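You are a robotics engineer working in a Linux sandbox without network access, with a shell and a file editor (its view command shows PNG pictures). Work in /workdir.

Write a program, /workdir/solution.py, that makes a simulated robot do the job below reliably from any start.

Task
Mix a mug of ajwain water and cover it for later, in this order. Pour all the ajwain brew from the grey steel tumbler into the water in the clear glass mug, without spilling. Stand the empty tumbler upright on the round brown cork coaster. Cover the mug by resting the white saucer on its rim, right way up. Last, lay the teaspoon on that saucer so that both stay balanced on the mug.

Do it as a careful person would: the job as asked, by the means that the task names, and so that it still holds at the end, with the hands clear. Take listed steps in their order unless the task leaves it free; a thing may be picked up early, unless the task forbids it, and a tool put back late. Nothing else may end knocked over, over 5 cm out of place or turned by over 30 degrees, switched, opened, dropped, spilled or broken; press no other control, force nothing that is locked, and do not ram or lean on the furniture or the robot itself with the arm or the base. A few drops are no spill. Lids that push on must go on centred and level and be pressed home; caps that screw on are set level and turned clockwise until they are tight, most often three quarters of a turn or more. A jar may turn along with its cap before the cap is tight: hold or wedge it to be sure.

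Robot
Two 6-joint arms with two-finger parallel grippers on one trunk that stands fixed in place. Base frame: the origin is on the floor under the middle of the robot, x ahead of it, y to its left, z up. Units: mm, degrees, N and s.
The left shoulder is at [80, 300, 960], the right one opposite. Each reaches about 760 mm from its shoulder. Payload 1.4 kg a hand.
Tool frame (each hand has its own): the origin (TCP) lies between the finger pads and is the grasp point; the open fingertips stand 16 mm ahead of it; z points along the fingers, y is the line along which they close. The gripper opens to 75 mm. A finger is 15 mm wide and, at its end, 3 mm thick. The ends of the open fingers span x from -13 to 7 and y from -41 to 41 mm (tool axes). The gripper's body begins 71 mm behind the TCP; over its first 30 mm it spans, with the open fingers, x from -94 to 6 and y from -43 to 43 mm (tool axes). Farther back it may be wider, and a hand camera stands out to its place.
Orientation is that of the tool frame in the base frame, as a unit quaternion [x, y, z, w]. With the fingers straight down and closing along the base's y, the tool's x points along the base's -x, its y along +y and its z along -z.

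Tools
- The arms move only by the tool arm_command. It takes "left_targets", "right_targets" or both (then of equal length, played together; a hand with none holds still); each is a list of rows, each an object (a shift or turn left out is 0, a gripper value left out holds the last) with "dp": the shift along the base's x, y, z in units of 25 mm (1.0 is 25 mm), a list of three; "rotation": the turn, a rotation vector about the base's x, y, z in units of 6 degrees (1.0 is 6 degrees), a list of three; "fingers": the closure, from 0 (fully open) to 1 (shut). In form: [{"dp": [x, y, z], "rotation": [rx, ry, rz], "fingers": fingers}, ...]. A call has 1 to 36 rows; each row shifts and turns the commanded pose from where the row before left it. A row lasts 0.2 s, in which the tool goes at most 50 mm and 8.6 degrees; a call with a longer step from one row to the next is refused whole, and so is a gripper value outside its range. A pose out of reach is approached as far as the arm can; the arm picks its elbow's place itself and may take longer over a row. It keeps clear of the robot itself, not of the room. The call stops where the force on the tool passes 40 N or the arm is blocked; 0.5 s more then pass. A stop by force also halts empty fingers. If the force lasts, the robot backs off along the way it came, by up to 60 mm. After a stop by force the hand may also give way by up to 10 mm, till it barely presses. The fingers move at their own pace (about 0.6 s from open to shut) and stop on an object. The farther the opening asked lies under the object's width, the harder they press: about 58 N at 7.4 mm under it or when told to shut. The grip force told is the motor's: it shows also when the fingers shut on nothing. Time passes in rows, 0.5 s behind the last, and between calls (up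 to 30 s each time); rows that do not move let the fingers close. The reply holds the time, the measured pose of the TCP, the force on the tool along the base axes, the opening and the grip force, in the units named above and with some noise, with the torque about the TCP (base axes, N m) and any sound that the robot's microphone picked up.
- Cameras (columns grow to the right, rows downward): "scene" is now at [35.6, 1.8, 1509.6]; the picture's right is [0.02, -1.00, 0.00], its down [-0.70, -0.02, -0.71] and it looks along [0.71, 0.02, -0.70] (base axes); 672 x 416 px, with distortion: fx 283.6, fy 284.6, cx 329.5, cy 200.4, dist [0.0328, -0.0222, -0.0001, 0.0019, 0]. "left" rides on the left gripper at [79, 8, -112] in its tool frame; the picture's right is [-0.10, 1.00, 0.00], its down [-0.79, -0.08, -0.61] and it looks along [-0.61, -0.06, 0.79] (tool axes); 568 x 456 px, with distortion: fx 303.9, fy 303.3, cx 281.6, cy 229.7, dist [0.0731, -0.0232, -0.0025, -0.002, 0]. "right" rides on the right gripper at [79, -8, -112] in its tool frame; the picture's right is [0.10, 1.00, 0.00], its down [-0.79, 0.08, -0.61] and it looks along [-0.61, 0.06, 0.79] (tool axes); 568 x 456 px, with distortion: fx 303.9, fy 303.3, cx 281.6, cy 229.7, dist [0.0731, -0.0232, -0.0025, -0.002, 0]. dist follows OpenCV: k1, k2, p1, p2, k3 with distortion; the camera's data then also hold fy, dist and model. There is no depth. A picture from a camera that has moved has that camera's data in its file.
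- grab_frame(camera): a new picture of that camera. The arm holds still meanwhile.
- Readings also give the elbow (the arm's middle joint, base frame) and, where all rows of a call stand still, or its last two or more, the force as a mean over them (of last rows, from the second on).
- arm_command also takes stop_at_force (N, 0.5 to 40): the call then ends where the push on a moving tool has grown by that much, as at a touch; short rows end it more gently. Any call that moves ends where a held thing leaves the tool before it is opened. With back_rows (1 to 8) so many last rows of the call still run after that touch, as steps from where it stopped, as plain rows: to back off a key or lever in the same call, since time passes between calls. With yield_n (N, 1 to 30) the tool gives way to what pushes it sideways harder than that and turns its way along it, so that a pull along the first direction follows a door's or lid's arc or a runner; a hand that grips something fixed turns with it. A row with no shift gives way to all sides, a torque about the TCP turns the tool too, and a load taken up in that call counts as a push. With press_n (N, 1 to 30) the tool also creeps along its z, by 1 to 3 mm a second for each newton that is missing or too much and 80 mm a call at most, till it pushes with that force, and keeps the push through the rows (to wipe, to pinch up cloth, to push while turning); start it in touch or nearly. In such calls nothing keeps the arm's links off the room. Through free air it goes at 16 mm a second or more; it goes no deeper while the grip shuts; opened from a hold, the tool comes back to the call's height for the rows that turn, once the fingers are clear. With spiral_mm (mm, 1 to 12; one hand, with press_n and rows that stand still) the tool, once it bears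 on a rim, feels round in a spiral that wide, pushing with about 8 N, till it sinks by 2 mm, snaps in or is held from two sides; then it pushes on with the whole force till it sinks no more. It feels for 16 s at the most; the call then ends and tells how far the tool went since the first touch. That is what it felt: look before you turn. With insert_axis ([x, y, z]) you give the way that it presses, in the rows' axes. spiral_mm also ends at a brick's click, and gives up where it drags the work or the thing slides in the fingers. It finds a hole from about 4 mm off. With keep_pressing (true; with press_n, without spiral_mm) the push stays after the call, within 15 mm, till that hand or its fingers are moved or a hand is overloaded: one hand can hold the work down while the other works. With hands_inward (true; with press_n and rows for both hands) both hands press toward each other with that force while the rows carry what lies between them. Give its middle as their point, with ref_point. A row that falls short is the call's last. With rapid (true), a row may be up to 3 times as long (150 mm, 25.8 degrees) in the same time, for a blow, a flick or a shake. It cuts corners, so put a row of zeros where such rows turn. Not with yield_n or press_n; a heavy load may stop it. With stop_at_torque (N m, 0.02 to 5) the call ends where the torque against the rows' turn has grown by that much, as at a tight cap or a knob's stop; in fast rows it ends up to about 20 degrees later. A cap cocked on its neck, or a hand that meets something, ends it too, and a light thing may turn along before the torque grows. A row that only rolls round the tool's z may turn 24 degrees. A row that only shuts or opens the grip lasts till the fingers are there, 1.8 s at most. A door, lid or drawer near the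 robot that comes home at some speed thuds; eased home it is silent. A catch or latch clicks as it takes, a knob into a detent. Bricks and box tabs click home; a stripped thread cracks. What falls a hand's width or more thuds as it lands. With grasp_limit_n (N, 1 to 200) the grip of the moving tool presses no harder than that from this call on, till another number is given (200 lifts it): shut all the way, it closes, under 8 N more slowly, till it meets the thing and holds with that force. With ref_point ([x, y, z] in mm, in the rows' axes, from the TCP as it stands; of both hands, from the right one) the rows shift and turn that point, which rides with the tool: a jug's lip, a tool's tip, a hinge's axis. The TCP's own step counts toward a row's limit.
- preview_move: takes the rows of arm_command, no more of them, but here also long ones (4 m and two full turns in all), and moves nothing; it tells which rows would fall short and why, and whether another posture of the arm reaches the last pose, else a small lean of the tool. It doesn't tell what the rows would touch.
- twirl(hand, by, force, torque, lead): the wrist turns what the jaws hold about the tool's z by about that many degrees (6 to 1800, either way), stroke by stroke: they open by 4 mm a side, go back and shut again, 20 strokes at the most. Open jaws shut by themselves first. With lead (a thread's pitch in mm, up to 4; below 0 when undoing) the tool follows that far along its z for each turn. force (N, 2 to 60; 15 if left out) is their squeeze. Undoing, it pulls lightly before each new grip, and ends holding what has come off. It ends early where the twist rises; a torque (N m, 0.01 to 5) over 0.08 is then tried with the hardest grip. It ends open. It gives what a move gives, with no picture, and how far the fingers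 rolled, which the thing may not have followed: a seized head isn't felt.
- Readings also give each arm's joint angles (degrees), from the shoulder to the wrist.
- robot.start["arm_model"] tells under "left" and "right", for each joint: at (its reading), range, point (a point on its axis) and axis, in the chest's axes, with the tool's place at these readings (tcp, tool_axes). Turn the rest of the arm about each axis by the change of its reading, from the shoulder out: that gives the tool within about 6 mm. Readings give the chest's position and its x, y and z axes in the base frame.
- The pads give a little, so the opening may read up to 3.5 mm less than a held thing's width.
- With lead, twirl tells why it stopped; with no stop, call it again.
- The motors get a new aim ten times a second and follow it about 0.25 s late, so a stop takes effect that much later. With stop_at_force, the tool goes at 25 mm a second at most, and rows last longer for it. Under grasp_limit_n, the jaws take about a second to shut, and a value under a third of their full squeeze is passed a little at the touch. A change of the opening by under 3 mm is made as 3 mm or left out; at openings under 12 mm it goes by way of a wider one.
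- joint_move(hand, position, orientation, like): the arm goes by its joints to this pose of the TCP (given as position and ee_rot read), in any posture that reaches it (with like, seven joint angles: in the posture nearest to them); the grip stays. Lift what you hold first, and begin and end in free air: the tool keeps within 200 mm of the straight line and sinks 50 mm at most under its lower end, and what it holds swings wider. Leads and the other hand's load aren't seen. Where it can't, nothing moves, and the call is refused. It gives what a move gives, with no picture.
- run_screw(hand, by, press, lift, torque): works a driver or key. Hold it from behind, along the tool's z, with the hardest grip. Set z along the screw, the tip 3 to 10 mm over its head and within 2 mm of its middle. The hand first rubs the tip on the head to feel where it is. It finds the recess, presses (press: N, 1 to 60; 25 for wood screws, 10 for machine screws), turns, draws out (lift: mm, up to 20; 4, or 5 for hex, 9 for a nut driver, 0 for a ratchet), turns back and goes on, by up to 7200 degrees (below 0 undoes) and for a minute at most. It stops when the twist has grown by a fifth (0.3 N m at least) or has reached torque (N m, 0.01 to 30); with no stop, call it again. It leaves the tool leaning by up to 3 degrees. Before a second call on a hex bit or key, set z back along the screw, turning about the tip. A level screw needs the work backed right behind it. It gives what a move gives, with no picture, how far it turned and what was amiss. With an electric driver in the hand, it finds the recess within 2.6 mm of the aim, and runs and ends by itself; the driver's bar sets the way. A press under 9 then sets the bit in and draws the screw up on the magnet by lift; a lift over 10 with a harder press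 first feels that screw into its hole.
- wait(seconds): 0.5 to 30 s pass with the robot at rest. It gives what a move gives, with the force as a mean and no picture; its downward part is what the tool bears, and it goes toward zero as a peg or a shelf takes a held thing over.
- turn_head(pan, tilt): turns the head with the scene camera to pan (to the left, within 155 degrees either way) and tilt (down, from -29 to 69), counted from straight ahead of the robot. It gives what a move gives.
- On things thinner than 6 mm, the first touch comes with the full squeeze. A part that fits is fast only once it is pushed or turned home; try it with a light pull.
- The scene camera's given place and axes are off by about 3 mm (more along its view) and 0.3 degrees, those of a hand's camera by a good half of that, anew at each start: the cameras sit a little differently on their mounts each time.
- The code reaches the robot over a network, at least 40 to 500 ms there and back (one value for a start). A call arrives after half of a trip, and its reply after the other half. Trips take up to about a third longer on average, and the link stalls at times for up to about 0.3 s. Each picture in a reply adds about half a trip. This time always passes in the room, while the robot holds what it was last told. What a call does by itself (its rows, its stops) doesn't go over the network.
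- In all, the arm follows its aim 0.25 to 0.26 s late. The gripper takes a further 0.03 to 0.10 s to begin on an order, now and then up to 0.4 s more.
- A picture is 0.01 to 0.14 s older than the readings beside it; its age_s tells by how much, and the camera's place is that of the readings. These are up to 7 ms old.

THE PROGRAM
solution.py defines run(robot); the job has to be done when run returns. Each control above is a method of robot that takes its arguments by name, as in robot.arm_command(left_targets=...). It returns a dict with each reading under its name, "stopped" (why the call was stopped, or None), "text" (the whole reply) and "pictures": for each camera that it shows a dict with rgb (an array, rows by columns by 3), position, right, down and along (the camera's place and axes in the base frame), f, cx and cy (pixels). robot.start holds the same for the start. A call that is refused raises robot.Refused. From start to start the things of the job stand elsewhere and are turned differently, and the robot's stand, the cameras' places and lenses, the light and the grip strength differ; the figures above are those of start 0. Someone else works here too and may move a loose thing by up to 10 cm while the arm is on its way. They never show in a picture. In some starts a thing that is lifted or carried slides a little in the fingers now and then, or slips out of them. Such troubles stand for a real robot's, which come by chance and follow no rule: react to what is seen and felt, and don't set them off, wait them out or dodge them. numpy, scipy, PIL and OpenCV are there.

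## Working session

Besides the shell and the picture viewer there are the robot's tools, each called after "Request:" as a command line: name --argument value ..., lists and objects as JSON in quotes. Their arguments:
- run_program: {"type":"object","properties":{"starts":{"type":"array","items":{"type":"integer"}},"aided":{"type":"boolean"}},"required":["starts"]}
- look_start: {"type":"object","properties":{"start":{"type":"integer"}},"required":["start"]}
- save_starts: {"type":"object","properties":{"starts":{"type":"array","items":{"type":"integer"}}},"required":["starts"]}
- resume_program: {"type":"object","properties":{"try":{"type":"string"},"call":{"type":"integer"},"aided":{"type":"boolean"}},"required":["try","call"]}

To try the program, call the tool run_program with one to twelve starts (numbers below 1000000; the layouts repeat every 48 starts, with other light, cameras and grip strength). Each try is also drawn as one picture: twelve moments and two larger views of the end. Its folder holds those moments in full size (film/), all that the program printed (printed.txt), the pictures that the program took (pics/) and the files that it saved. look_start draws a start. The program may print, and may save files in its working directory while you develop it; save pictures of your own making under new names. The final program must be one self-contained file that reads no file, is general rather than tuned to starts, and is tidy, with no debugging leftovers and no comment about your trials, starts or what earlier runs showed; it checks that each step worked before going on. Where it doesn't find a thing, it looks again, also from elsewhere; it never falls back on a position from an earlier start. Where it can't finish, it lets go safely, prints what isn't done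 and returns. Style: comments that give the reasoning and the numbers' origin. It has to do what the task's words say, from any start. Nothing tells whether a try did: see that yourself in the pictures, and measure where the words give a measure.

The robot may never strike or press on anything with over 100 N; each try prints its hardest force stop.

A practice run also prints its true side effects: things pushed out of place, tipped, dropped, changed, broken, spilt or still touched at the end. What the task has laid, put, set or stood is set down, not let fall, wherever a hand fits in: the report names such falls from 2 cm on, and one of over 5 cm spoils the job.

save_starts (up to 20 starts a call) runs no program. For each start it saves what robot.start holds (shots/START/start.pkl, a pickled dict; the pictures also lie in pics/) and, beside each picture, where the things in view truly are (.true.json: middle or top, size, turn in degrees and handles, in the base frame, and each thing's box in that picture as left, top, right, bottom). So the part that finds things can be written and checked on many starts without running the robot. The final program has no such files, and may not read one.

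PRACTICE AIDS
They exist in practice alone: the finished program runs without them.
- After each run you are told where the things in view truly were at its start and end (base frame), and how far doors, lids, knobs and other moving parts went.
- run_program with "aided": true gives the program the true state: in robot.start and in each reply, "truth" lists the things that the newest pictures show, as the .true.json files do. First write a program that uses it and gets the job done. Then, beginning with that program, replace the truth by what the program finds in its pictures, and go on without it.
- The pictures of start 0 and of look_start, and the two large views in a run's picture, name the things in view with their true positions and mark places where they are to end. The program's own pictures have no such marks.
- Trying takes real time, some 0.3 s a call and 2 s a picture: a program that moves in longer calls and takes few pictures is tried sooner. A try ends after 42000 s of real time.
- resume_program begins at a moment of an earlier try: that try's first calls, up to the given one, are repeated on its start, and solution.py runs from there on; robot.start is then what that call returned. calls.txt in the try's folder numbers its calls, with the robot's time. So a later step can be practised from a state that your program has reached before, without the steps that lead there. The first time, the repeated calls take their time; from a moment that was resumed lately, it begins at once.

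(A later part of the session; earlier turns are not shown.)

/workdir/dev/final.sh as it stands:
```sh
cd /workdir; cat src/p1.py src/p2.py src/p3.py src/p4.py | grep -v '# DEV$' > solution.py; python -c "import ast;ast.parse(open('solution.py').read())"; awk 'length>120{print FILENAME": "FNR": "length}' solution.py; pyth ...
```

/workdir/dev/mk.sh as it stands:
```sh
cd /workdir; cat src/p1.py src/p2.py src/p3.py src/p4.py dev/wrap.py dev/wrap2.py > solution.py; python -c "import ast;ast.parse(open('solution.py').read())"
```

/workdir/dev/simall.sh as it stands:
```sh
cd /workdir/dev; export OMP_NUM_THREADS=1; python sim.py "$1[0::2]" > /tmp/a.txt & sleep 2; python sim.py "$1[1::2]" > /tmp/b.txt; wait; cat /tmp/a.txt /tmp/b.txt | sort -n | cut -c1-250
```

```bash
cd /workdir; sed -n 1,360p src/p4.py
```

```text
# ---------------------------------------------------------------- how things are held and moved

WEIGHT = {"tumbler": 1.4, "saucer": 1.7, "teaspoon": 0.2}
EMPTY_TUMBLER = 0.8
SQUEEZE = {"tumbler": 40, "saucer": 50, "teaspoon": 40}
JAWS = {"tumbler": OPEN, "saucer": 22, "teaspoon": 30}       # opening on the way in and out
FORK = 30                                                    # opening for pushing: two tips keep a thing straight
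LEAST_WIDTH = {"tumbler": 50, "saucer": 0.15, "teaspoon": 2.8}      # the pads give, so thin things read thinner
LIP_WIDTH = 63.5                                             # from here on the fingers also bear on the tumbler's lip
MOST_WIDTH = {"tumbler": 73.5, "saucer": 10, "teaspoon": 14}
# To where the fingers withdraw, and from where they come in, in the tool frame. As far as the arm's reach
# allows, the hand comes to the teaspoon steeper than it grips, so that its camera looks down on it. Where
# the teaspoon lies across the arm, the wrist may not bend that far: then the hand comes in from the side.
WITHDRAW = {"tumbler": shift(-18, 0, -60), "saucer": shift(0, 0, -45), "teaspoon": shift(-25, 0, -40)}
APPROACHES = {name: pose[None] for name, pose in WITHDRAW.items()}
APPROACHES["teaspoon"] = (turn("x", np.array([0.0, 0, 0, 18, -18]))
                          @ shift([-30, -20, -5, -20, -20], 0, [-35, -55, -65, -55, -55])
                          @ turn("y", np.array([22.0, 12, 0, 12, 12])))
# How far a thing may shift and swivel in the fingers, along and about the tool's axes.
IN_HAND = {"tumbler": [3, 1, 3, 1.5, 4, 1.5], "saucer": [3, 1.5, 3, 5, 3, 2], "teaspoon": [0] * 6}
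RELAY = 50                                                   # the cost of setting a thing down for a new grip
CENTRED = {"tumbler": 70, "saucer": 8, "teaspoon": 110}     # how far each may sit from its base's middle
TRIES, ATTEMPTS = 8, 7


def grips(name):
    """Ways to hold a thing: the tool's poses in the thing's frame, each with how poor it is."""
    if name == "tumbler":
        # From the side, the fingertips past its axis and the fingers' upper edges under its lip. A flatter hand
        # reaches farther, but must grip higher to keep its camera off the worktop, and the lip then keeps it
        # from going in as deep. The last grip holds by the lip alone, and is only for when nothing else reaches.
        beyond, height, pitch = np.array([[7.0, 8, 10, 12], [40, 49, 58, 72], [28, 25, 22, 24]])
        return zip(shift(-beyond, 0, height) @ aim(0, pitch), [0, 30, 90, 280])
    if name == "saucer":
        # By the rim, along its slope, the lower fingertip just over the worktop.
        return zip(shift(-73, 0, 20) @ aim(0, 28, np.array([90.0, -90])), [0, 0])
    # By the edges of the handle, from behind or from over the bowl, the fingertips on the worktop. Toward
    # the bowl the handle stands higher, and so lies deeper between the pads.
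    x, heading, pitch = grid([-45, -25, -5, 10], [0, 180], [39, 50, 70])
    tips = 16 * np.sin(np.radians(pitch)) + 7 * np.cos(np.radians(pitch))
    return zip(shift(x, 0, tips) @ turn("z", heading) @ shift(-6) @ aim(0, pitch),
               np.interp(x, [-45, -25, -5, 10], [35, 10, 0, 5]) + np.abs(pitch - 50) / 5)


def at(pose):
    """The upright pose at the same place."""
    return shift(*place(pose))


def leaning(name, poses, degrees):
    """Poses in which a thing stands on the edge of its foot, tipped toward its x or back."""
    foot = {"tumbler": 26, "saucer": 40, "teaspoon": 60}[name]
    return shift(0, 0, foot * np.abs(np.sin(np.radians(degrees)))) @ poses @ turn("y", degrees)


TILTS = np.array([0.0, 13, 25, 35, 45, 53, 60, 68, 75, 83, 90, 98, 106])


def pouring(height):
    """The tumbler's poses over the mug, as it tips toward x about its lip. The lip sinks and comes in
    as the wall below it swings clear; it stays short of the middle, as the stream runs forward."""
    inward = np.interp(TILTS, [0, 25, 45, 53, 75], [-85, -58, -30, -22, -15])
    over = np.interp(TILTS, [45, 60, 75], [20, 8, 0])
    return shift(inward, 0, HEIGHT["mug"] + height + over) @ turn("y", TILTS) @ shift(-37, 0, -HEIGHT["tumbler"])


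def wetting(poses, grip):
    """The cost of brew running over the lower finger, if the tumbler pours in these poses. The stream falls
    past the finger's whole thickness, so the lip's low point must lie some 25 mm beyond the finger's edge."""
    lips = inverse(grip) @ turn("z", bearing(-poses[..., 2, :2])) @ shift(37, 0, HEIGHT["tumbler"])
    beyond = (place(lips) - [-6, 0, 16]) @ [-0.82, 0, 0.57]      # the edge's tip and its normal: see blocks
    return np.interp(beyond, [5, 21, 27], [180, 20, 0]) * (lean(poses) > 90)


class Job:
    def __init__(self, robot):
        self.robot, self.world = robot, World(robot.start)
        self.arms = {hand: Arm(robot, self.world, hand) for hand in SIDES}
        self.weight = dict(WEIGHT)
        self.hidden = set()                          # things that an arm has kept every camera from seeing
        self.misses = collections.Counter()          # how often each hand has failed with each grip
        self.plain_water = {}                        # the water's colour before the pour, to each hand's camera
        self.pours = self.regrips = 0

    # ------------------------------------------------------------ looking

    def picture(self, camera):
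        return self.world.develop(camera, self.robot.grab_frame(camera=camera)["pictures"][camera])

    def look(self, camera, sought=(), anywhere=False):
        """Takes a picture and follows every known thing in it; tells which were seen. It searches for the
        sought things, and in the wide view of the head for all that are not where they were."""
        world, picture = self.world, self.picture(camera)
        seen = {name: world.check(picture, name) for name in DRUMS if name in world.anchor}
        for name in DRUMS:
            least = 0.8 if anywhere else 0           # once a thing has been missed, a poor fit proves nothing
            missed = name in sought and (seen.get(name) or 0) <= least or camera == "scene" and seen.get(name) == 0
            if missed and not world.holder.get(name):
                seen[name] = world.find(picture, name, anywhere)
        return seen

    def park(self, *arms):
        """Takes empty hands out of the way and out of the head's view."""
        for arm in arms or self.arms.values():
            home = shift(220, 480 * SIDES[arm.hand], 1050) @ aim(48 * SIDES[arm.hand], 75)
            if not arm.held and length(place(arm.pose) - place(home)) > 40:
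                arm.travel(home)

    def other(self, arm):
        return next(other for other in self.arms.values() if other is not arm)

    def search(self, *names):
        """Finds things anywhere: with the head, turned several ways, and then with the hand cameras."""
        missing = list(names)

        def done(camera, anywhere=True):
            seen = self.look(camera, missing, anywhere)
            missing[:] = [name for name in missing if not seen[name]]
            return not missing

        self.park()
        if done("scene", anywhere=False):
            return
        for pan, tilt in ((0, 48), (22, 44), (-22, 44), (0, 62)):
            self.robot.turn_head(pan=pan, tilt=tilt)
            if done("scene"):
                break
        self.robot.turn_head(pan=0, tilt=48)
        for arm in self.arms.values():
            for (out, pitch), heading in itertools.product(((300, 75), (420, 65)), (-10, -45, 15)):
                if missing and not arm.held:         # from high enough to pass over whatever is not yet found
                    arm.travel(shift(*arm.chain.base) @ turn("z", heading * SIDES[arm.hand])
                               @ shift(out, 0, 110) @ aim(0, pitch))
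                    done(arm.hand)
            self.park(arm)
        if missing:
            raise Trouble("cannot find the " + " and the ".join(missing))

    def in_place(self, name, arm):
        """Looks for a thing that the arm is about to work on. Tells whether it still is where it was."""
        before = place(self.world.pose(name))
        seen = [self.look(camera, [name])[name] for camera in ("scene", arm.hand)]
        if not any(seen):                            # the arm is in the way: the other hand takes a look
            helper = self.other(arm)
            for pitch in (40, 65):
                if not any(seen) and self.view(helper, name, pitch, distance=220):
                    seen.append(self.look(helper.hand, [name])[name])
            self.park(helper)
        if not any(seen) and name in self.hidden:    # it was there all the same when last hidden like this
            self.hidden.remove(name)
            return True
        if not any(seen):
            self.stand_back(arm)
            self.search(name)
        still = length(place(self.world.pose(name)) - before) < (18 if name == "teaspoon" else 8)
        if still and not any(seen):
            self.hidden.add(name)
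        return still and any(seen)

    def stand_back(self, arm):
        """Takes a hand up and to its own side, leaning as it does, and if it can still over the worktop."""
        out, up = grid([430, 380, 330, 280], [130, 100, 70])
        poses = shift(*arm.chain.base) @ turn("z", 25 * SIDES[arm.hand]) @ shift(out, 0, up)
        poses = poses @ turn("z", -arm.heading(arm.pose)) @ inverse(at(arm.pose)) @ arm.pose
        index = arm.best(poses[:, None], (430 - out) / 2 + (130 - up) / 3)[1]
        if index is not None:
            arm.travel(poses[index], 20)

    def view(self, arm, name, pitch, roll=0, distance=130):
        """Points the fingers, and so the hand camera, at a thing from some way off, if there is room."""
        world = self.world
        target = at(world.pose(name)) @ shift(0, 0, HEIGHT[name])
        swing, steeper, less, farther = grid([-45, -30, -15, 0, 15, 30, 45], [-25, -15, -8, 0, 10, 20],
                                             [0, 0.5] if roll else [0], [0, 40, 80, 130, 200, 280])
        poses = target @ aim(arm.heading(target) + swing, pitch + steeper, roll * (1 - less))
        poses = poses @ shift(0, 0, -distance - farther)
        cost = np.abs(swing) / 2 + np.abs(steeper) + 60 * less + farther / 5
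        cost[place(poses)[:, 2] < COUNTER + 70] = np.inf
        points, other_arm = carry(world.pose(name), hull(name)[::3]), arm.other_arm()

        def hidden(pose):
            sight = np.linspace(points, place(pose[0] @ world.seat[arm.hand]), 20)[1:]
            blocked = other_arm.query(sight, distance_upper_bound=30)[0] < 20
            for other in set(world.anchor) - {name}:
                blocked |= world.gap(other, sight) < -2
            return 200 * blocked.any(0).mean()

        index = arm.best(poses[:, None], cost, room=60, extra=hidden, other_arm=other_arm)[1]
        if index is not None:
            arm.travel(poses[index])
        return index is not None

    def survey(self):
        """Finds the things; some views of them in different postures then tell each arm's errors."""
        for arm in self.arms.values():               # a hand may begin below the worktop's edge
            if place(arm.pose)[2] < 1000:
                arm.line(shift(0, 0, 1030 - place(arm.pose)[2]) @ arm.pose, 25)
        self.robot.turn_head(pan=0, tilt=48)
        self.search(*DRUMS)
        for arm in self.arms.values():
            far_first = sorted(("saucer", "coaster", "tumbler", "mug"),
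                               key=lambda name: -length(place(self.world.pose(name)) - arm.chain.base))
            for name, pitch, roll in zip(far_first, (35, 45, 45, 60), (0, 70, -70, 0)):
                if self.view(arm, name, pitch, roll) and not self.look(arm.hand)[name]:
                    self.look("scene")
            self.park(arm)
            self.look("scene")
        self.world.find_edge(self.picture("scene"))

    # ------------------------------------------------------------ goals
    # A set of goals is a function of the arm. It gives many sequences of the thing's poses, the cost of
    # each, and how they are to be tested for room.

    def over_mug(self, arm):
        mug = at(self.world.pose("mug"))
        swing, spin, sense, height, raised, short, veer = grid(
            np.arange(-60, 61, 10), [48, 58, 68, 78, 88], [1, -1], [21, 27], [0, 25], [0, 4, 8, 12], [0, 25])
        toward = swing - sense * spin
        # Tipping turns a pitched hand's heading; veering against that keeps it pointing away from the shoulder.
        headings = toward[:, None] - (sense * veer)[:, None] * np.sin(np.radians(TILTS))
        # The lip must be low while the brew runs: from 40 mm over the rim it splashes out. Before the brew
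        # nears the lip and once it is out, the tumbler may be higher, and at first farther short of the mug.
        heights = height[:, None] + raised[:, None] * np.interp(TILTS, [13, 45, 83, 106], [1, 0, 0, 0.4])
        shorts = short[:, None] * np.interp(TILTS, [25, 53], [3.5, 1])
        poses = mug @ turn("z", arm.heading(mug)) @ shift(-shorts) @ turn("z", headings)
        poses = poses @ pouring(heights) @ turn("z", sense * spin)[:, None]
        poses = np.concatenate([poses[:, :1] @ shift(-80), poses], 1)      # from here its camera sees the mug
        cost = 2.5 * (height - 21) + raised / 4 + np.abs(swing) / 6 + short ** 2 / 4 + veer / 10
        cost += np.interp(spin, [48, 65, 78, 88], [9, 2, 0, 20])    # at 90 the lower finger comes closest to the rim
        cost += 25 * np.maximum(-np.cos(np.radians(toward + arm.heading(mug))), 0)     # tipping toward the robot
        cost += 12 * (sense == SIDES[arm.hand])      # from its own side the arm hides less
        return poses, cost, dict(room=10, opening=66)

    def on_coaster(self, arm):
        coaster = at(self.world.pose("coaster"))
        # At the very end of the arm's reach, the tumbler is put on the near side of the coaster, or slides
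        # down the last bit between the opening fingers: that lets the hand lie flatter.
        swing, short, tip, slide = grid(np.arange(-60, 61, 4), np.arange(0, 37, 4), np.arange(-12, 13, 2), [0, 6, 12])
        down = coaster @ turn("z", arm.heading(coaster)) @ shift(-short, 0, 6 + slide) @ turn("z", swing)
        down = leaning("tumbler", down, tip)
        cost = np.abs(swing) / 6 + short * (1 + short / 10) + np.abs(tip) + tip ** 2 / 10 + 3 * slide
        cost += 20 * np.maximum(short - 42 * np.sin(np.radians(tip)) - 36, 0)      # its weight nears the edge
        way = [shift(0, 0, 28 * share) @ down @ shift(-54 * share) for share in (1, 0.5, 0)]   # also the hand's way out
        return np.stack(way, 1), cost, dict(room=20, opening=OPEN, skip=["coaster"])

    def on_mug(self, arm):
        mug = at(self.world.pose("mug"))
        swing = np.arange(-90.0, 91, 5)
        down = mug @ turn("z", arm.heading(mug) + swing) @ shift(0, 0, SEATS["mug"][1])
        way = np.stack([down @ shift(-10, 0, 25), down], 1)
        return way, np.abs(swing) / 6, dict(room=6, opening=10, skip=["mug", "teaspoon"])

    def on_saucer(self, arm):
        if not self.covered():
            raise Trouble("the saucer is no longer on the mug")
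        saucer = at(self.world.pose("saucer"))
        yaw, short, along, tip = grid(np.arange(0, 360, 10), [0, 8, 16], [0, -10, -20, -32, -44],
                                      [-12, -8, -4, 0, 4, 8, 14])
        heading = turn("z", arm.heading(saucer))
        down = heading @ shift(-short) @ turn("z", yaw) @ shift(along) @ turn("y", tip)
        # Down until handle or bowl meets the dish. The other end then has a little way to fall.
        x = np.arange(-72, 70, 4)
        underside = carry(down, place(shift(x, 0, np.interp(x, [-72, -45, 5, 48, 70], [1, 3, 11, 0, 6]))))
        over = underside[..., 2] - np.interp(length(underside[..., :2]), *DISH)
        fall = over[:, x > 25].min(1) - over.min(1) + (over[:, x < 0].min(1) - over.min(1)) / 2
        cost = short / 2 + np.abs(along + 10) / 3 + (length(place(down)) / 4) ** 2 + 1.5 * fall
        down = saucer @ shift(0, 0, 4.5 - over.min(1)) @ down       # just short of it: a push would tip the saucer
        start = saucer @ heading @ shift(-15, 0, 22) @ inverse(saucer @ heading) @ down
        return np.stack([start, down], 1), cost, dict(room=10, opening=20, skip=["saucer", "mug"])

    def brink(self, name, poses):
        """The cost of leaving a thing in poses near the worktop's edge, which is known to about 10 mm."""
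        inside = carry(poses, hull(name))[..., 0].min(-1) - self.world.edge
        return np.where(inside > 10, np.maximum(40 - inside, 0), np.inf)

    def aside(self, name, taker=None, grip=None):
        """Goals on the worktop between the arms, from where the taker can pick the thing with that grip."""
        x, y, yaw, tip = grid(np.arange(self.world.edge + 50, 600, 30), np.arange(-210, 211, 30),
                              np.arange(0, 360, 15), [0, 6, 12, 18, 23])
        down = shift(x, y, COUNTER) @ turn("z", yaw)
        cost = np.abs(x - 500) / 10 + np.abs(y) / 15 + 4 * tip + self.brink(name, down)
        if taker:
            alike = 5 if name == "teaspoon" else 120     # a round thing is the same whichever way it is turned
            cost += np.repeat([self.plan_pick(taker, name, grip, pose)[0] for pose in down[::alike]], alike)
        down = leaning(name, down, tip)
        return lambda arm: (np.stack([shift(0, 0, 25) @ down, down], 1), cost, dict(room=40, opening=JAWS[name]))

    # ------------------------------------------------------------ planning

    def plan_pick(self, arm, name, grip, pose):
        """The cost of taking a thing from a pose with this grip, and the tool's best way in."""
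        if name == "teaspoon":                       # only right along it: taken askew, it tips onto its edge
            tools, cost = (at(pose) @ turn("z", bearing(pose[:3, 0])) @ grip)[None], np.zeros(1)
        else:
            swing = np.arange(-90.0, 91, 5)
            tools, cost = pose @ turn("z", arm.heading(pose) - bearing(pose[:3, 0]) + swing) @ grip, np.abs(swing) / 6
        ways = np.vstack([np.stack([tools @ approach, tools], 1) for approach in APPROACHES[name]])
        cost = np.concatenate([cost + 12 * min(rank, 2) for rank in range(len(APPROACHES[name]))])
        cost, index = arm.best(ways, cost, opening=JAWS[name], skip=[name])
        return cost, None if index is None else ways[index]

    def can_take(self, name):
        """Whether either hand can grip a thing where it lies."""
        return any(self.plan_pick(arm, name, grip, self.world.pose(name))[1] is not None
                   for arm in self.arms.values() for grip, _ in grips(name))

    def plan_goal(self, arm, name, grip, goals):
        """The cost of the best of the goals with this grip, and that goal."""
        poses, costs, how = goals(arm)
        if name == "tumbler":
            costs = costs + wetting(poses[:, -1], grip)
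        if arm.held == name:                         # of goals that are alike, it keeps to the one at hand
            away = step_of(inverse(arm.pose) @ poses[:, 0] @ grip)
            costs = costs - np.maximum(60 - length(away[:, :3]) - 4 * length(away[:, 3:]), 0) / 4
        cost, index = arm.best(poses @ grip, costs, grip=(name, inverse(grip)), **how)
        return cost, None if index is None else poses[index]

    def plan_held(self, arm, goals):
        cost, goal = self.plan_goal(arm, arm.held, inverse(self.world.grip(arm.held)), goals)
        return cost, arm, goal

    def plan_stroke(self, ways, cost, touched):
        """The arm that is best for one of these strokes of the empty fingertips, and that stroke's index."""
        (cost, index), arm = min(((arm.best(ways, cost, room=15, opening=FORK, skip=touched), arm)
                                  for arm in self.arms.values()), key=lambda option: option[0][0])
        return arm, index if cost < 200 else None

    def holds(self, name, goals):
        """Each arm and grip with the cost of taking the thing to the goals with it, the best first."""
        options = [(poor + self.plan_goal(arm, name, grip, goals)[0], arm, grip)
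                   for arm in self.arms.values() for grip, poor in grips(name)]
        return sorted(options, key=lambda option: option[0])

    def choose(self, name, holds, later=None):
        """The best of these holds when the cost of getting it, and of a later goal, is counted in."""
        best = np.inf, None, None
        for cost, arm, grip in holds:
            if cost < best[0]:
                cost += self.plan_pick(arm, name, grip, self.world.pose(name))[0]
                cost += 20 * self.misses[arm.hand, grip.tobytes()]
                if later:
                    cost += min(self.plan_goal(arm, name, grip, later)[0], RELAY)
                if cost < best[0]:
                    best = cost, arm, grip
        return best

    def fetch(self, name, goals, later=None):
        """Gets a thing into a hand that can take it to the goals, if need be by setting it down for a
        new grip. Gives that arm and the best goal."""
        for _ in range(TRIES):
            holder = self.arms.get(self.world.holder[name])
            if holder:
                cost, arm, way = self.plan_held(holder, goals)
                print("fetch", name, cost, 0, False)  # DEV
                if cost < RELAY:
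                    return arm, way
            elif name == "teaspoon" and not self.can_take(name):
                self.rake()
```

```bash
cd /workdir; sed -n 361,700p src/p4.py; cat dev/wrap.py dev/wrap2.py
```

```text
                continue
            holds = self.holds(name, goals)
            ideal = holds[0][0]
            if not holder:
                cost, arm, way = self.choose(name, holds, later)
            relayed = False
            if ideal + RELAY * (2 if later and not holder else 1) < cost:
                aside = self.aside(name, *holds[0][1:])
                relay = self.plan_held(holder, aside) if holder else self.choose(name, self.holds(name, aside))
                relayed = relay[0] + ideal + RELAY < cost
                if relayed:
                    cost, arm, way = relay
            print("fetch", name, cost, ideal, relayed)  # DEV
            if not np.isfinite(cost):
                raise Trouble(f"neither arm can take the {name} to its place")
            if not holder:
                self.pick(arm, name, way)
            elif not relayed:
                return arm, way
            else:
                self.hover(arm, way)
                if (way := self.confirm(arm, aside)) is not None:
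                    self.set_down(arm, way[-1])
        raise Trouble(f"could not get hold of the {name}")

    # ------------------------------------------------------------ handling

    def pick(self, arm, name, grip):
        """Takes a thing. Gives up, with the hand clear, if it has been moved or the grip fails."""
        world = self.world
        self.park(self.other(arm))
        arm.fingers(JAWS[name])
        self.view(arm, name, 60 if name == "teaspoon" else 45, -0.6 * bearing(grip[2, :2] * [-1, 1]))
        if not self.in_place(name, arm):
            return
        way = self.plan_pick(arm, name, grip, world.pose(name))[1]
        if way is None:
            return
        relative = inverse(world.pose(name)) @ way
        arm.travel(way[0])
        if not self.in_place(name, arm):
            return
        approach, tool = world.pose(name) @ relative
        arm.settle(approach, 4)
        arm.line(tool)
        arm.settle(tool, 2)
        if name == "teaspoon":                       # makes sure that the fingertips are down on the worktop
            arm.line(shift(0, 0, -3) @ tool)
        arm.fingers(0, grasp_limit_n=SQUEEZE[name])
        for _ in range(3):                           # empty, the tumbler needs less of a hold on its lip
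            if name == "tumbler" and LEAST_WIDTH[name] < arm.opening < LIP_WIDTH - (2 if self.pours else 0):
                arm.fingers(OPEN)                    # too shallow: from such a grip it creeps out
                arm.line(shift(*3 * tool[:2, 2]) @ arm.pose)
                arm.fingers(0)
        if not LEAST_WIDTH[name] < arm.opening < MOST_WIDTH[name]:
            self.misses[arm.hand, grip.tobytes()] += 1
            return self.let_go(arm, name)
        world.put(name, arm.pose @ inverse(grip), IN_HAND[name], arm.hand)
        world.load[arm.hand] = self.weight[name]
        arm.line(shift(0, 0, 30) @ arm.pose)
        self.check_grip(arm)

    def rake(self):
        """A teaspoon that lies crosswise cannot be gripped far out or close before something tall. The
        fingertips then come down beyond it and draw it in. It follows straightest if drawn by its neck."""
        world = self.world
        along, side, swing, pitch, pull = grid([-35, -20, -5, 6], [90, -90], np.arange(-45, 46, 15),
                                               [39, 45, 55, 70], [35, 55, 75])
        beyond = (16 + 18 * np.abs(np.sin(np.radians(swing)))) / np.cos(np.radians(swing))    # both tips clear it
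        lanes = shift(along) @ turn("z", side + swing)
        tips = aim(0, pitch) @ shift(-7, 0, -16)
        strokes = np.stack([lanes @ shift(out, 0, up) @ tips
                            for out, up in ((beyond, 30), (beyond, 0), (-pull, 0), (-pull, 30))], 1)
        drawn = lanes @ shift(-pull - 8) @ turn("z", -side) @ shift(-along)       # it ends square to the fingers
        cost = (6 - along) / 2 + np.abs(swing) / 3 + np.abs(pitch - 55) / 3 + np.abs(pull - 55) / 2
        cost += self.brink("teaspoon", world.pose("teaspoon") @ drawn)
        arm, index = self.plan_stroke(world.pose("teaspoon") @ strokes, cost, ["teaspoon"])
        if index is None:
            raise Trouble("neither hand can get at the teaspoon")
        self.park(self.other(arm))
        arm.fingers(FORK)
        arm.travel(world.pose("teaspoon") @ strokes[index, 0], 20)
        if self.in_place("teaspoon", arm):
            above, *rest = world.pose("teaspoon") @ strokes[index]
            arm.settle(above, 3)
            for pose in rest:
                arm.line(pose, 6)
            world.stand("teaspoon", world.pose("teaspoon") @ drawn[index])
            self.search("teaspoon")

    def check_grip(self, arm):
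        """Looks how the held thing sits in the fingers now, and at whatever else is in view."""
        picture = self.picture(arm.hand)
        self.world.fit_in_hand(picture, arm.held, IN_HAND[arm.held])
        for name in DRUMS:
            if name != arm.held:
                self.world.check(picture, name)

    def tool_for(self, arm, poses):
        """Where the tool must be for the held thing to have these poses."""
        return poses @ inverse(self.world.grip(arm.held))

    def hover(self, arm, goal):
        """Carries the held thing to the start of a goal, and looks how it has come through."""
        arm.travel(self.tool_for(arm, goal[0]), 20)
        self.check_grip(arm)

    def confirm(self, arm, goals):
        """Plans afresh with all that is known now. Gives the goal if the hand is close to its start."""
        goal = self.plan_held(arm, goals)[2]
        if goal is not None and strides(np.stack([arm.pose, self.tool_for(arm, goal[0])]))[0] < 45:
            arm.line(self.tool_for(arm, goal[0]))
            return goal

    def bring(self, name, goals, base=None, later=None):
        """Carries a thing to the start of one of the goals, which may be at another thing, its base. Gives
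        the arm and that goal."""
        for _ in range(TRIES):
            arm, goal = self.fetch(name, goals, later)
            self.hover(arm, goal)
            if (not base or self.in_place(base, arm)) and (goal := self.confirm(arm, goals)) is not None:
                return arm, goal
        raise Trouble(f"the {name} or its place keeps shifting")

    def put(self, name, goals, base=None):
        arm, goal = self.bring(name, goals, base)
        self.set_down(arm, goal[-1])

    def renew_grip(self, arm):
        """Between flat pads the round tumbler is only safe while the fingertips are past its axis. If it has
        slid farther out than that, it is set down to be taken afresh. Tells whether it was."""
        tool = inverse(self.world.grip("tumbler"))
        past_axis = place(tool @ shift(0, 0, 16))[:2] @ tool[:2, 2] / length(tool[:2, 2])
        if past_axis > 1 or self.regrips >= 3:       # it may be that no deeper grip reaches
            return False
        self.regrips += 1
        self.put("tumbler", self.aside("tumbler"))
        return True

    def let_go(self, arm, name):
        arm.fingers(JAWS[name])
        start = arm.pose
        if name == "tumbler":                        # its lip is wider than the open fingers: out before up
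            arm.line(start @ shift(0, 0, -30))
        arm.line(start @ WITHDRAW[name])

    def set_down(self, arm, pose):
        """Lowers the held thing until it rests, lets go and withdraws."""
        name, tool = arm.held, self.tool_for(arm, pose)
        height = place(tool)[2]
        above = arm.poses(arm.swung(arm.solve(tool)[0], height + 14))
        arm.line(above)
        arm.settle(above, 3.5)
        arm.lower(height + 6)                        # this step takes up the joint's friction, the next is exact
        arm.lower(height - 2)
        if name == "tumbler":
            self.bottom_out(arm, tool)
        self.world.release(name)
        arm.follow(arm.posture, 4)                   # the arm stops bearing the weight
        self.let_go(arm, name)

    def bottom_out(self, arm, tool):
        """Makes sure that the tumbler is down. Let go from higher up, it would hang in the open fingers
        by its lip. If it is not, the hand camera is likely on the worktop: the next try keeps that higher."""
        for _ in range(2):
            if place(arm.pose)[2] > place(tool)[2] + 4:
                arm.lower(place(tool)[2] - 2)
        if place(arm.pose)[2] > place(tool)[2] + 8:
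            arm.headroom += 4
            arm.line(shift(0, 0, 25) @ tool)
            raise Trouble("the tumbler does not come down")

    def clear_hands(self):
        """After a slip or a stop: empty hands open, back out the way they point, and park."""
        for arm in self.arms.values():
            if not arm.held and place(arm.pose)[0] > 280:
                arm.fingers(max(arm.opening, JAWS["teaspoon"]))
                arm.line(shift(0, 0, 15) @ arm.pose @ shift(0, 0, -55))
        self.park()

    def give_up(self):
        """Stands whatever is still held on a free spot of the worktop, and takes the hands away."""
        for arm in self.arms.values():
            if arm.held:
                goal = self.plan_held(arm, self.aside(arm.held))[2]
                if goal is None:
                    raise Trouble(f"no free spot for the {arm.held}, which the {arm.hand} hand still holds")
                self.hover(arm, goal)
                self.set_down(arm, goal[-1])
        self.clear_hands()

    # ------------------------------------------------------------ the steps

    def pour(self):
        """Tips the tumbler out over the mug, following it in the fingers as it goes."""
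        world = self.world
        if not world.holder["tumbler"]:
            self.search("tumbler")
        arm, goal = self.bring("tumbler", self.over_mug, "mug", self.on_coaster)
        if self.renew_grip(arm):
            return self.pour()
        plain_water = self.plain_water.setdefault(arm.hand, world.water_colour(self.picture(arm.hand)))
        mug = place(world.pose("mug"))

        def move(poses, pace):
            arm.follow(arm.solve(self.tool_for(arm, poses))[0], pace)

        try:
            move(goal[:6], 14)                       # to 45 degrees, where nothing runs yet
            self.look(arm.hand, ["mug"])
            if length(place(world.pose("mug")) - mug) > 15:
                raise Trouble("the mug has been moved")
            for stretch in (goal[6:8], goal[8:11], goal[11:], goal[-1:]):
                self.check_grip(arm)
                world.load[arm.hand] = np.interp(lean(stretch[-1]), [60, 95], [self.weight["tumbler"], EMPTY_TUMBLER])
                move(stretch, 5)
            self.robot.wait(seconds=3)               # the last of it drains
            self.weight["tumbler"] = EMPTY_TUMBLER
            self.pours += lean(world.pose("tumbler")) > 97
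        finally:
            if arm.held:                             # back the same way, so that drips still land in the mug
                move(goal[lean(goal) < lean(world.pose("tumbler")) + 1][::-1], 12)
        self.check_grip(arm)
        # The brew tints the water. A tumbler that has been upended over the mug twice is empty anyway.
        tint = length(world.water_colour(self.picture(arm.hand)) - plain_water)
        if self.pours < (2 if tint < 0.025 else 1):
            raise Trouble("the brew has not been seen to go into the mug")

    def rests_on(self, name, base):
        """Looks where a thing is, with the hands out of the way. Tells whether it sits well on its base."""
        world = self.world
        if name == "teaspoon" and length(world.offset(name, base)) < CENTRED[name]:
            self.search(base)
            if world.dark_share(self.picture("scene")) > 0.02:       # it covers a twentieth of the dish
                return True
        self.search(name)
        return length(world.offset(name, base)) < CENTRED[name] and name != "teaspoon"

    def put_on(self, name, goals, base):
        if self.world.holder[name] or not self.rests_on(name, base):
            self.put(name, goals, base)
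            if not self.rests_on(name, base):
                raise Trouble(f"the {name} does not sit well on the {base}")

    def stand_tumbler(self):
        """Stands it on the coaster, and pushes it farther on while its foot overhangs."""
        world = self.world
        if world.holder["tumbler"]:
            self.renew_grip(self.arms[world.holder["tumbler"]])
        self.put_on("tumbler", self.on_coaster, "coaster")
        for _ in range(3):                           # the foot's radius is 24 mm less than the coaster's
            if length(world.offset("tumbler", "coaster")) > 17 and self.push_tumbler():
                self.put_on("tumbler", self.on_coaster, "coaster")
        if length(world.offset("tumbler", "coaster")) > 44:
            self.put("tumbler", self.on_coaster, "coaster")
            raise Trouble("the tumbler was half off the coaster")

    def push_tumbler(self):
        """Pushes it toward the coaster's middle. The fingertips need not get round it for that, and so reach
        some 30 mm farther; a longer stroke than 25 mm could tip it over. Tells whether an arm reached."""
        world = self.world
        offset = world.offset("tumbler", "coaster")
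        swing, height, pitch, push = grid(np.arange(-30, 31, 6), [30, 40, 50, 60], np.arange(12, 31, 2),
                                          [10, 15, 20, 25])
        start = at(world.pose("tumbler")) @ turn("z", bearing(-offset))
        tips = turn("z", swing) @ shift(-26.5, 0, height) @ aim(0, pitch) @ shift(0, 0, -16)
        ways = np.stack([start @ shift(-24) @ tips, start @ shift(push) @ tips], 1)
        cost = np.abs(swing) / 3 + height / 3 + 3 * np.abs(min(length(offset), 25) - push)
        arm, index = self.plan_stroke(ways, cost, ["tumbler", "coaster"])
        if index is not None:
            arm.fingers(FORK)
            arm.travel(ways[index, 0], 20)
            arm.settle(ways[index, 0], 3)
            arm.line(ways[index, 1], 4)
            arm.line(ways[index, 0])
            world.stand("tumbler", start @ shift(push[index], 0, COUNTER + SEATS["coaster"][1] - place(start)[2]))
        return index is not None

    def covered(self):
        """Whether the saucer was on the mug when last seen."""
        return not self.world.holder["saucer"] and length(self.world.offset("saucer", "mug")) < SEATS["mug"][0]

    def cover_mug(self):
        """The saucer will overhang the mug. If the teaspoon would then be hard to get at, it is moved first,
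        unless it is the saucer in its present place that blocks it."""
        world = self.world
        if not world.holder["saucer"] and not self.covered():
            free_now = self.can_take("teaspoon")
            now, world.anchor["saucer"] = world.anchor["saucer"], world.pose("mug") @ shift(0, 0, SEATS["mug"][1])
            holds = self.holds("teaspoon", self.on_saucer)
            hard = self.choose("teaspoon", holds)[0] > holds[0][0] + RELAY
            move = world.holder["teaspoon"] or hard and (free_now or not self.can_take("teaspoon"))
            aside = move and self.aside("teaspoon", *holds[0][1:])
            world.anchor["saucer"] = now
            if move:
                self.put("teaspoon", aside)
        self.put_on("saucer", self.on_mug, "mug")

    def lay_teaspoon(self):
        """Lays it on the saucer. Should it have got in under the saucer's rim, the mug is uncovered for it."""
        world = self.world
        if (self.covered() and place(world.pose("teaspoon"))[2] < COUNTER + 5 and not world.holder["teaspoon"]
                and length(world.offset("teaspoon", "mug")) < 160 and not self.can_take("teaspoon")):
            self.put("saucer", self.aside("saucer"))
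        if not self.covered():
            self.cover_mug()
        self.put_on("teaspoon", self.on_saucer, "saucer")

    def insist(self, step):
        """Carries out a step; after trouble it clears the hands and starts that step afresh."""
        for attempt in range(ATTEMPTS):
            try:
                if attempt:
                    self.clear_hands()
                return step()
            except Trouble as trouble:
                print(f"Trouble: {trouble}.")
        raise Trouble(f"{ATTEMPTS} attempts have failed")


def run(robot):
    job = Job(robot)
    placing = [("stand the tumbler on the coaster", job.stand_tumbler),
               ("cover the mug with the saucer", job.cover_mug),
               ("lay the teaspoon on the saucer", job.lay_teaspoon)]
    plan = [("find the things", job.survey), ("pour the brew into the mug", job.pour), *placing]
    steps = plan + placing                           # the second round checks that it all still holds
    try:
        while steps:
            job.insist(steps[0][1])
            steps.pop(0)
        print("Done.")
    except (Trouble, robot.Refused) as trouble:
        left = "; ".join(step[0] for step in plan if step in steps)
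        print(f"Cannot go on: {trouble}. Not done, or not checked at the end: {left}.")
        try:
            job.give_up()
        except (Trouble, robot.Refused) as trouble:
            print(f"The hands are not clear: {trouble}.")


# ---- development wrapper
import pickle as _pk, traceback as _tb
np.set_printoptions(precision=1, suppress=True, linewidth=200)
_TN={'saucer':'saucer','coaster':'coaster','tumbler':'steel tumbler','mug':'rim of the glass mug','teaspoon':'teaspoon'}
class _Proxy:
    def __init__(s, r): s.r=r; s.start=r.start; s.Refused=r.Refused; s.log=[]; s.truth=r.start.get('truth',[]); s.clock=0
    def __getattr__(s, k):
        def f(**kw):
            try: rep=getattr(s.r,k)(**kw)
            except s.r.Refused as e:
                s.log.append((k,kw,('refused',str(e)))); print('REFUSED',k,e); raise
            small={a:b for a,b in rep.items() if a!='pictures'}
            small['pictures']={c:{a:b for a,b in p.items() if a!='rgb'} for c,p in rep.get('pictures',{}).items()}
            s.log.append((k,kw,small)); s.clock=rep.get('clock',s.clock)
            if rep.get('truth'): s.truth=rep['truth']
            extra=[l for l in rep['text'].split('\n') if l.split(':')[0] not in rep and l.strip() and l!='taken']
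            if rep['stopped'] or extra: print('   [%d] %s stopped=%s %s'%(len(s.log),k,rep['stopped'],' / '.join(extra)[:300]))
            return rep
        return f
def tr(robot,name):
    for t in robot.truth:
        if t['name']==_TN[name]: return 'true %s tilt %s yaw %s'%(np.array(t.get('centre') or t.get('top')).astype(int),t.get('tilt'),t.get('yaw'))+str({k:v for k,v in t.items() if k not in('name','centre','top','size','yaw','tilt','foot_top_z','box','handles')} or '')
    return name+' not in truth'
_run=run
_out=open('dev.txt','w'); _print=print
def print(*a):
    _print(*a,file=_out,flush=True)
    if str(a[0]).startswith(('Trouble','Cannot','The hands','Done')): _print(*a)
def run(robot):
    p=_Proxy(robot)
    try: _run(p)
    except Exception: print(_tb.format_exc()); _print(_tb.format_exc()[-200:])
    _pk.dump((robot.start,p.log),open('log.pkl','wb'))
def _note(arm, what, name=None, tool=None):
    job=_J[0]; r=job.robot; w=job.world; name=name or arm.held or _J[1]
    if r.truth: r.grab_frame(camera=arm.hand)
    e=''
    if tool is not None:
        e=step_of(arm.pose@inverse(tool)); e[:3]=place(arm.pose)-place(tool); e='err %s'%e
    est=''
    if name in w.anchor: P=w.pose(name); est='%s %.0f'%(place(P@shift(0,0,HEIGHT[name]/2)),lean(P))+(' yaw %.0f'%bearing(P[:3,0]) if name=='teaspoon' else '')
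    print('%4d #%d %-7s %s %s w %.1f | est %s | %s'%(r.clock,len(r.log),what,arm.hand[0],e,arm.opening,est,tr(r,name) if r.truth and name else ''))
_J=[None,None]
def _wrap(cls,name,after=None,before=None):
    f=getattr(cls,name)
    def g(self,*a,**k):
        if before: before(self,*a,**k)
        out=f(self,*a,**k)
        if after: after(self,*a,**k)
        return out
    setattr(cls,name,g)
_wrap(Job,'__init__',lambda s,r: _J.__setitem__(0,s))
def _pk0(s,arm,name,grip):
    _J[1]=name; print('PICK',name,arm.hand,np.argmin([abs(g-grip).sum() for g,_ in grips(name)]))
_wrap(Job,'pick',before=_pk0)
_wrap(Arm,'fingers',lambda s,o,**k: (o==0 or s.world.anchor and _J[1] and length(place(s.pose)-place(s.world.pose(_J[1])))<110) and _note(s,'jaws%d'%o))
_wrap(Arm,'line',lambda s,p,*a: _J[1] and _note(s,'line',None,p))
_wrap(Arm,'settle',lambda s,p,w=0: w<4 and _note(s,'settle',None,p))
_wrap(Job,'set_down',before=lambda s,arm,p: print('SET',arm.held,place(p),'lean %.0f'%lean(p),'pitch %.0f'%(lean(s.tool_for(arm,p))-90)))
_look=Job.look
def _look2(self,camera,sought=(),anywhere=False):
    w=self.world; q={}; chk=w.check; fnd=w.find
    def check(p,n):
        r=chk(p,n)
        if r is not None and n not in q: q[n]='%s%s%s'%(n[:3],'+' if r else '-','%.2f'%r if 0<r<.75 else '')
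        return r
    def find(p,n,a=False):
        q.setdefault(n,''); b=n in w.anchor and place(w.pose(n)); r=fnd(p,n,a); q[n]+=' find-%s%s'%(n[:3],('=%s'%(place(w.pose(n))-b)[:2] if b is not False else '!') if r else '?'); return r
    w.check=check; w.find=find
    try: out=_look(self,camera,sought,anywhere)
    finally: del w.check, w.find
    o='     #%d %-5s %s'%(len(self.robot.log),camera,' '.join(q.values()))
    for n in w.anchor:
        if w.holder[n]==camera and out[n]: o+=' d%s'%w.part(n)
    last=self.__dict__.setdefault('_t',{})
    for t in self.robot.truth:
        n=[n for n in _TN if _TN[n]==t['name']]
        if not n: continue
        c=np.array(t.get('centre') or t['top'])
        if n[0] in last and length(c-last[n[0]])>2 and not w.holder.get(n[0]): o+=' MOVED %s %s'%(n[0],c-last[n[0]])
        last[n[0]]=c
        if w.holder.get(n[0]): del last[n[0]]
    print(o); return out
Job.look=_look2
_ds=World.dark_share
def _ds2(w,p):
    v=_ds(w,p); print('dark %.3f'%v); return v
World.dark_share=_ds2
_dev=World.develop; _snap={}
def _develop(w,camera,data):
    _snap[len(_J[0].robot.log)]=(camera,copy.deepcopy({k:getattr(w,k) for k in ('state','cov','posture','opening','load','anchor','holder')})); return _dev(w,camera,data)
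World.develop=_develop
_run2=run
def run(robot):
    _run2(robot); _pk.dump(_snap,open('snap.pkl','wb'))
_cg=Job.check_grip
def _cg2(self,arm):
    w=self.world; n=arm.held; b=w.grip(n); _cg(self,arm); d=step_of(w.grip(n)@inverse(b)); o=''
    if n=='tumbler':
        g=inverse(w.grip(n)); tip=carry(g,[[0,0,16]])[0]; dirn=g[:2,2]/length(g[:2,2]); o='d%.0f h%.0f p%.0f'%(tip[:2]@dirn,tip[2],lean(g)-90)
    if n!='teaspoon': print('     #%d grip  %s w%.1f %s %s lean %.0f'%(len(self.robot.log),n[:3],arm.opening,'LOST' if not d.round(6).any() else d.round(),o,lean(w.pose(n))))
Job.check_grip=_cg2
_wc=World.water_colour
def _wc2(w,p):
    v=_wc(w,p); print('water %.2f %.2f'%tuple(v)); return v
World.water_colour=_wc2
# ---- fault injection (dev only)
_FAULT=None
if _FAULT=='saucer':
    _sd0=Job.set_down
    def _sd1(self,arm,pose,done=[]):
        if arm.held=='saucer' and not done: done.append(1); pose=shift(8,6,0)@pose
        return _sd0(self,arm,pose)
    Job.set_down=_sd1
_rk=Job.rake; _raked=[]
def _rk2(self):
    w=self.world; _J[1]='teaspoon'; a=w.pose('teaspoon'); _rk(self); b=w.pose('teaspoon')
    print('RAKE',place(a)[:2],'%.0f'%bearing(a[:3,0]),'->',place(b)[:2],'%.0f'%bearing(b[:3,0]),'edge %.0f'%w.edge)
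    if place(b)[0]<place(a)[0]-20 and self.can_take is not None: _raked.append(1)
Job.rake=_rk2
if _FAULT=='rake':
    _ft=Job.fetch
    def _ft2(self,name,*a,**k):
        for _ in range(2):
            if name=='teaspoon' and not _raked and not self.world.holder[name]:
                try: self.rake()
                except Trouble as t: print('forced rake:',t); _raked.append(0)
        return _ft(self,name,*a,**k)
    Job.fetch=_ft2
```

```bash
cd /workdir; cp -r src src_v11; sh dev/final.sh; sh dev/mk.sh; nproc; cat dev/sim.py | head -80; (cd dev; sh simall.sh "list(range(48))" > /tmp/reg.txt 2>&1 &)
```

```text
1646 solution.py
2
"""offline: perfect arms, no pictures; exercises the planning on the saved layouts"""
import lib; from lib import *
import traceback
class Fake:
    class Refused(Exception): pass
    def __init__(s,start): s.start=start; s.cmd={h:read_pose(start,h) for h in SIDES}; s.w={h:75. for h in SIDES}; s.rows=0; s.calls=0; s.want=None; s.handle=None; s.near=(99,None); s.job=None; s.minx={}
    def rep(s):
        r={'stopped':None}
        for h in SIDES: r[h+'_position']=place(s.cmd[h]); r[h+'_ee_rot']=Rotation.from_matrix(s.cmd[h][:3,:3]).as_quat(); r[h+'_grip_width']=s.w[h]; r[h+'_joint angles']=0
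        return r
    def arm_command(s,left_targets=None,right_targets=None,**k):
        h='left' if left_targets else 'right'; rows=left_targets or right_targets; assert len(rows)<=36,len(rows); s.calls+=1; s.rows+=len(rows)
        for row in rows:
            dp=25*np.array(row.get('dp',[0,0,0])); ro=6*np.array(row.get('rotation',[0,0,0])); assert length(dp)<50 and length(ro)<8.6,(dp,ro)
            p=place(s.cmd[h])+dp; s.cmd[h]=nudge(np.r_[0,0,0,ro])@s.cmd[h]; s.cmd[h][:3,3]=p
            if s.handle is not None and length((place(s.cmd[h])-s.handle[0])[:2])<260:
                pts=carry(s.cmd[h],(mesh(6,4,6)@blocks(s.w[h],SIDES[h])).reshape(-1,3)); g=length(pts[:,None]-s.handle).min()-5
                if g<s.near[0]: s.near=(g,s.want)
            if s.job is not None and s.job.arms[h].held:
                n=s.job.arms[h].held; x=place(s.cmd[h]@s.job.world.grip(n))[0]; s.minx[n]=min(s.minx.get(n,999),x)
            if 'fingers' in row: s.w[h]=75*(1-row['fingers']) or {'tumbler':64.5,'saucer':3,'teaspoon':6}[s.want]
        return s.rep()
    def wait(s,**k): return s.rep()
    def joint_move(s,**k): return s.rep()
    def turn_head(s,**k): return s.rep()
lib.ATTEMPTS=1
Arm.STICTION=Arm.STICTION*0; Arm.SOFTNESS=Arm.SOFTNESS*0
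_bring=Job.bring; _sd=Job.set_down; _pick=Job.pick; _hover=Job.hover
_rake=Job.rake
def go(seed,move=None):
    d,T=shot(seed); f=Fake(d); out=[]
    if move: move(T)
    m=[t for t in json.load(open(f'/workdir/shots/{seed}/pics/000_scene.true.json'))['things'] if t['name']=='glass mug'][0]
    f.handle=carry(T['mug']@turn('z',m['yaw']),[[r,0,z] for r,z in ((45,75),(55,75),(62,68),(64,58),(64,48),(62,38),(55,30),(45,26))])
    def look(self,camera,sought=(),anywhere=False):
        for name in sought:
            if name not in self.world.anchor: self.world.stand(name,T[name])
        return {n:True for n in DRUMS}
    door=[t['centre'][0] for t in json.load(open(f'/workdir/shots/{seed}/pics/000_scene.true.json'))['things'] if 'counter cupboard' in t['name']]
    World.find_edge=lambda w,p: setattr(w,'edge',door[0]-41 if door else 383 if seed==7 else 333)
    Job.look=look; Job.check_grip=lambda *a:None; Job.picture=lambda *a:None; World.water_colour=lambda *a:np.full(2,np.nan); World.dark_share=lambda *a:1
    def pick(self,arm,name,grip):
        f.job=self; f.want=name; g=np.argmin([abs(g-grip).sum() for g,_ in grips(name)]); out.append('%s:%s%d'%(name[:3],arm.hand[0].upper(),g)); return _pick(self,arm,name,grip)
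    Job.pick=pick
    def rk(self):
        f.want='teaspoon'; _rake(self); out.append('RAKE>%s'%place(self.world.pose('teaspoon'))[:2].round())
    Job.rake=rk
    lib.print=lambda *a: out.append('%.0f%s'%(a[2],'r' if a[4] else '')) if a[0]=='fetch' else a[0]=='tint' or out.append(' '.join(map(str,a)))
    def sd(self,arm,pose):
        n=arm.held; b={'tumbler':'coaster','saucer':'mug','teaspoon':'saucer'}[n]; q,sl=arm.solve(self.tool_for(arm,pose)); off=length((place(pose)-place(self.world.pose(b)))[:2])
        if n!='saucer': out.append('[off %.0f lean %.0f sl %.0f gap %.0f]'%(off,lean(pose),sl,arm.gaps(q[None],opening=JAWS[n],skip=[b,'mug'][:1+(n=='teaspoon')])[0,2:].min()))
        return _sd(self,arm,pose)
    def br(self,name,goals,*a,**k):
        arm,goal=_bring(self,name,goals,*a,**k)
        if lean(goal[-1])>90:
            lips=self.world.grip(name)@turn('z',bearing(-goal[-1][2,:2]))@shift(37,0,93); beyond=(place(lips)-[-6,0,16])@[-.82,0,.57]
            out.append('<spin %.0f wet %.0f el %.0f>'%(abs(bearing(-goal[-1][2,:2])),beyond,arm.solve(self.tool_for(arm,goal))[0][:,2].min()))
        return arm,goal
    Job.bring=br
    Job.set_down=sd; World.dark_share=lambda w,p:float(place(w.pose('teaspoon'))[2]>950)
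    t=time.time()
    try: run(f)
    except Exception as e: out.append('FAIL '+repr(e)+' @'+'>'.join(fr.name for fr in traceback.extract_tb(e.__traceback__)[2:]))
    print(seed,'%.0fs'%(time.time()-t),f.rows//5,' '.join(out),'HANDLE %.0f %s'%f.near if f.near[0]<15 else '','x',' '.join('%.0f(%+.0f)'%(v,v-place(T[n])[0]) for n,v in f.minx.items()),flush=True)
if __name__=='__main__':
    for s in eval(sys.argv[1]): go(s)
```

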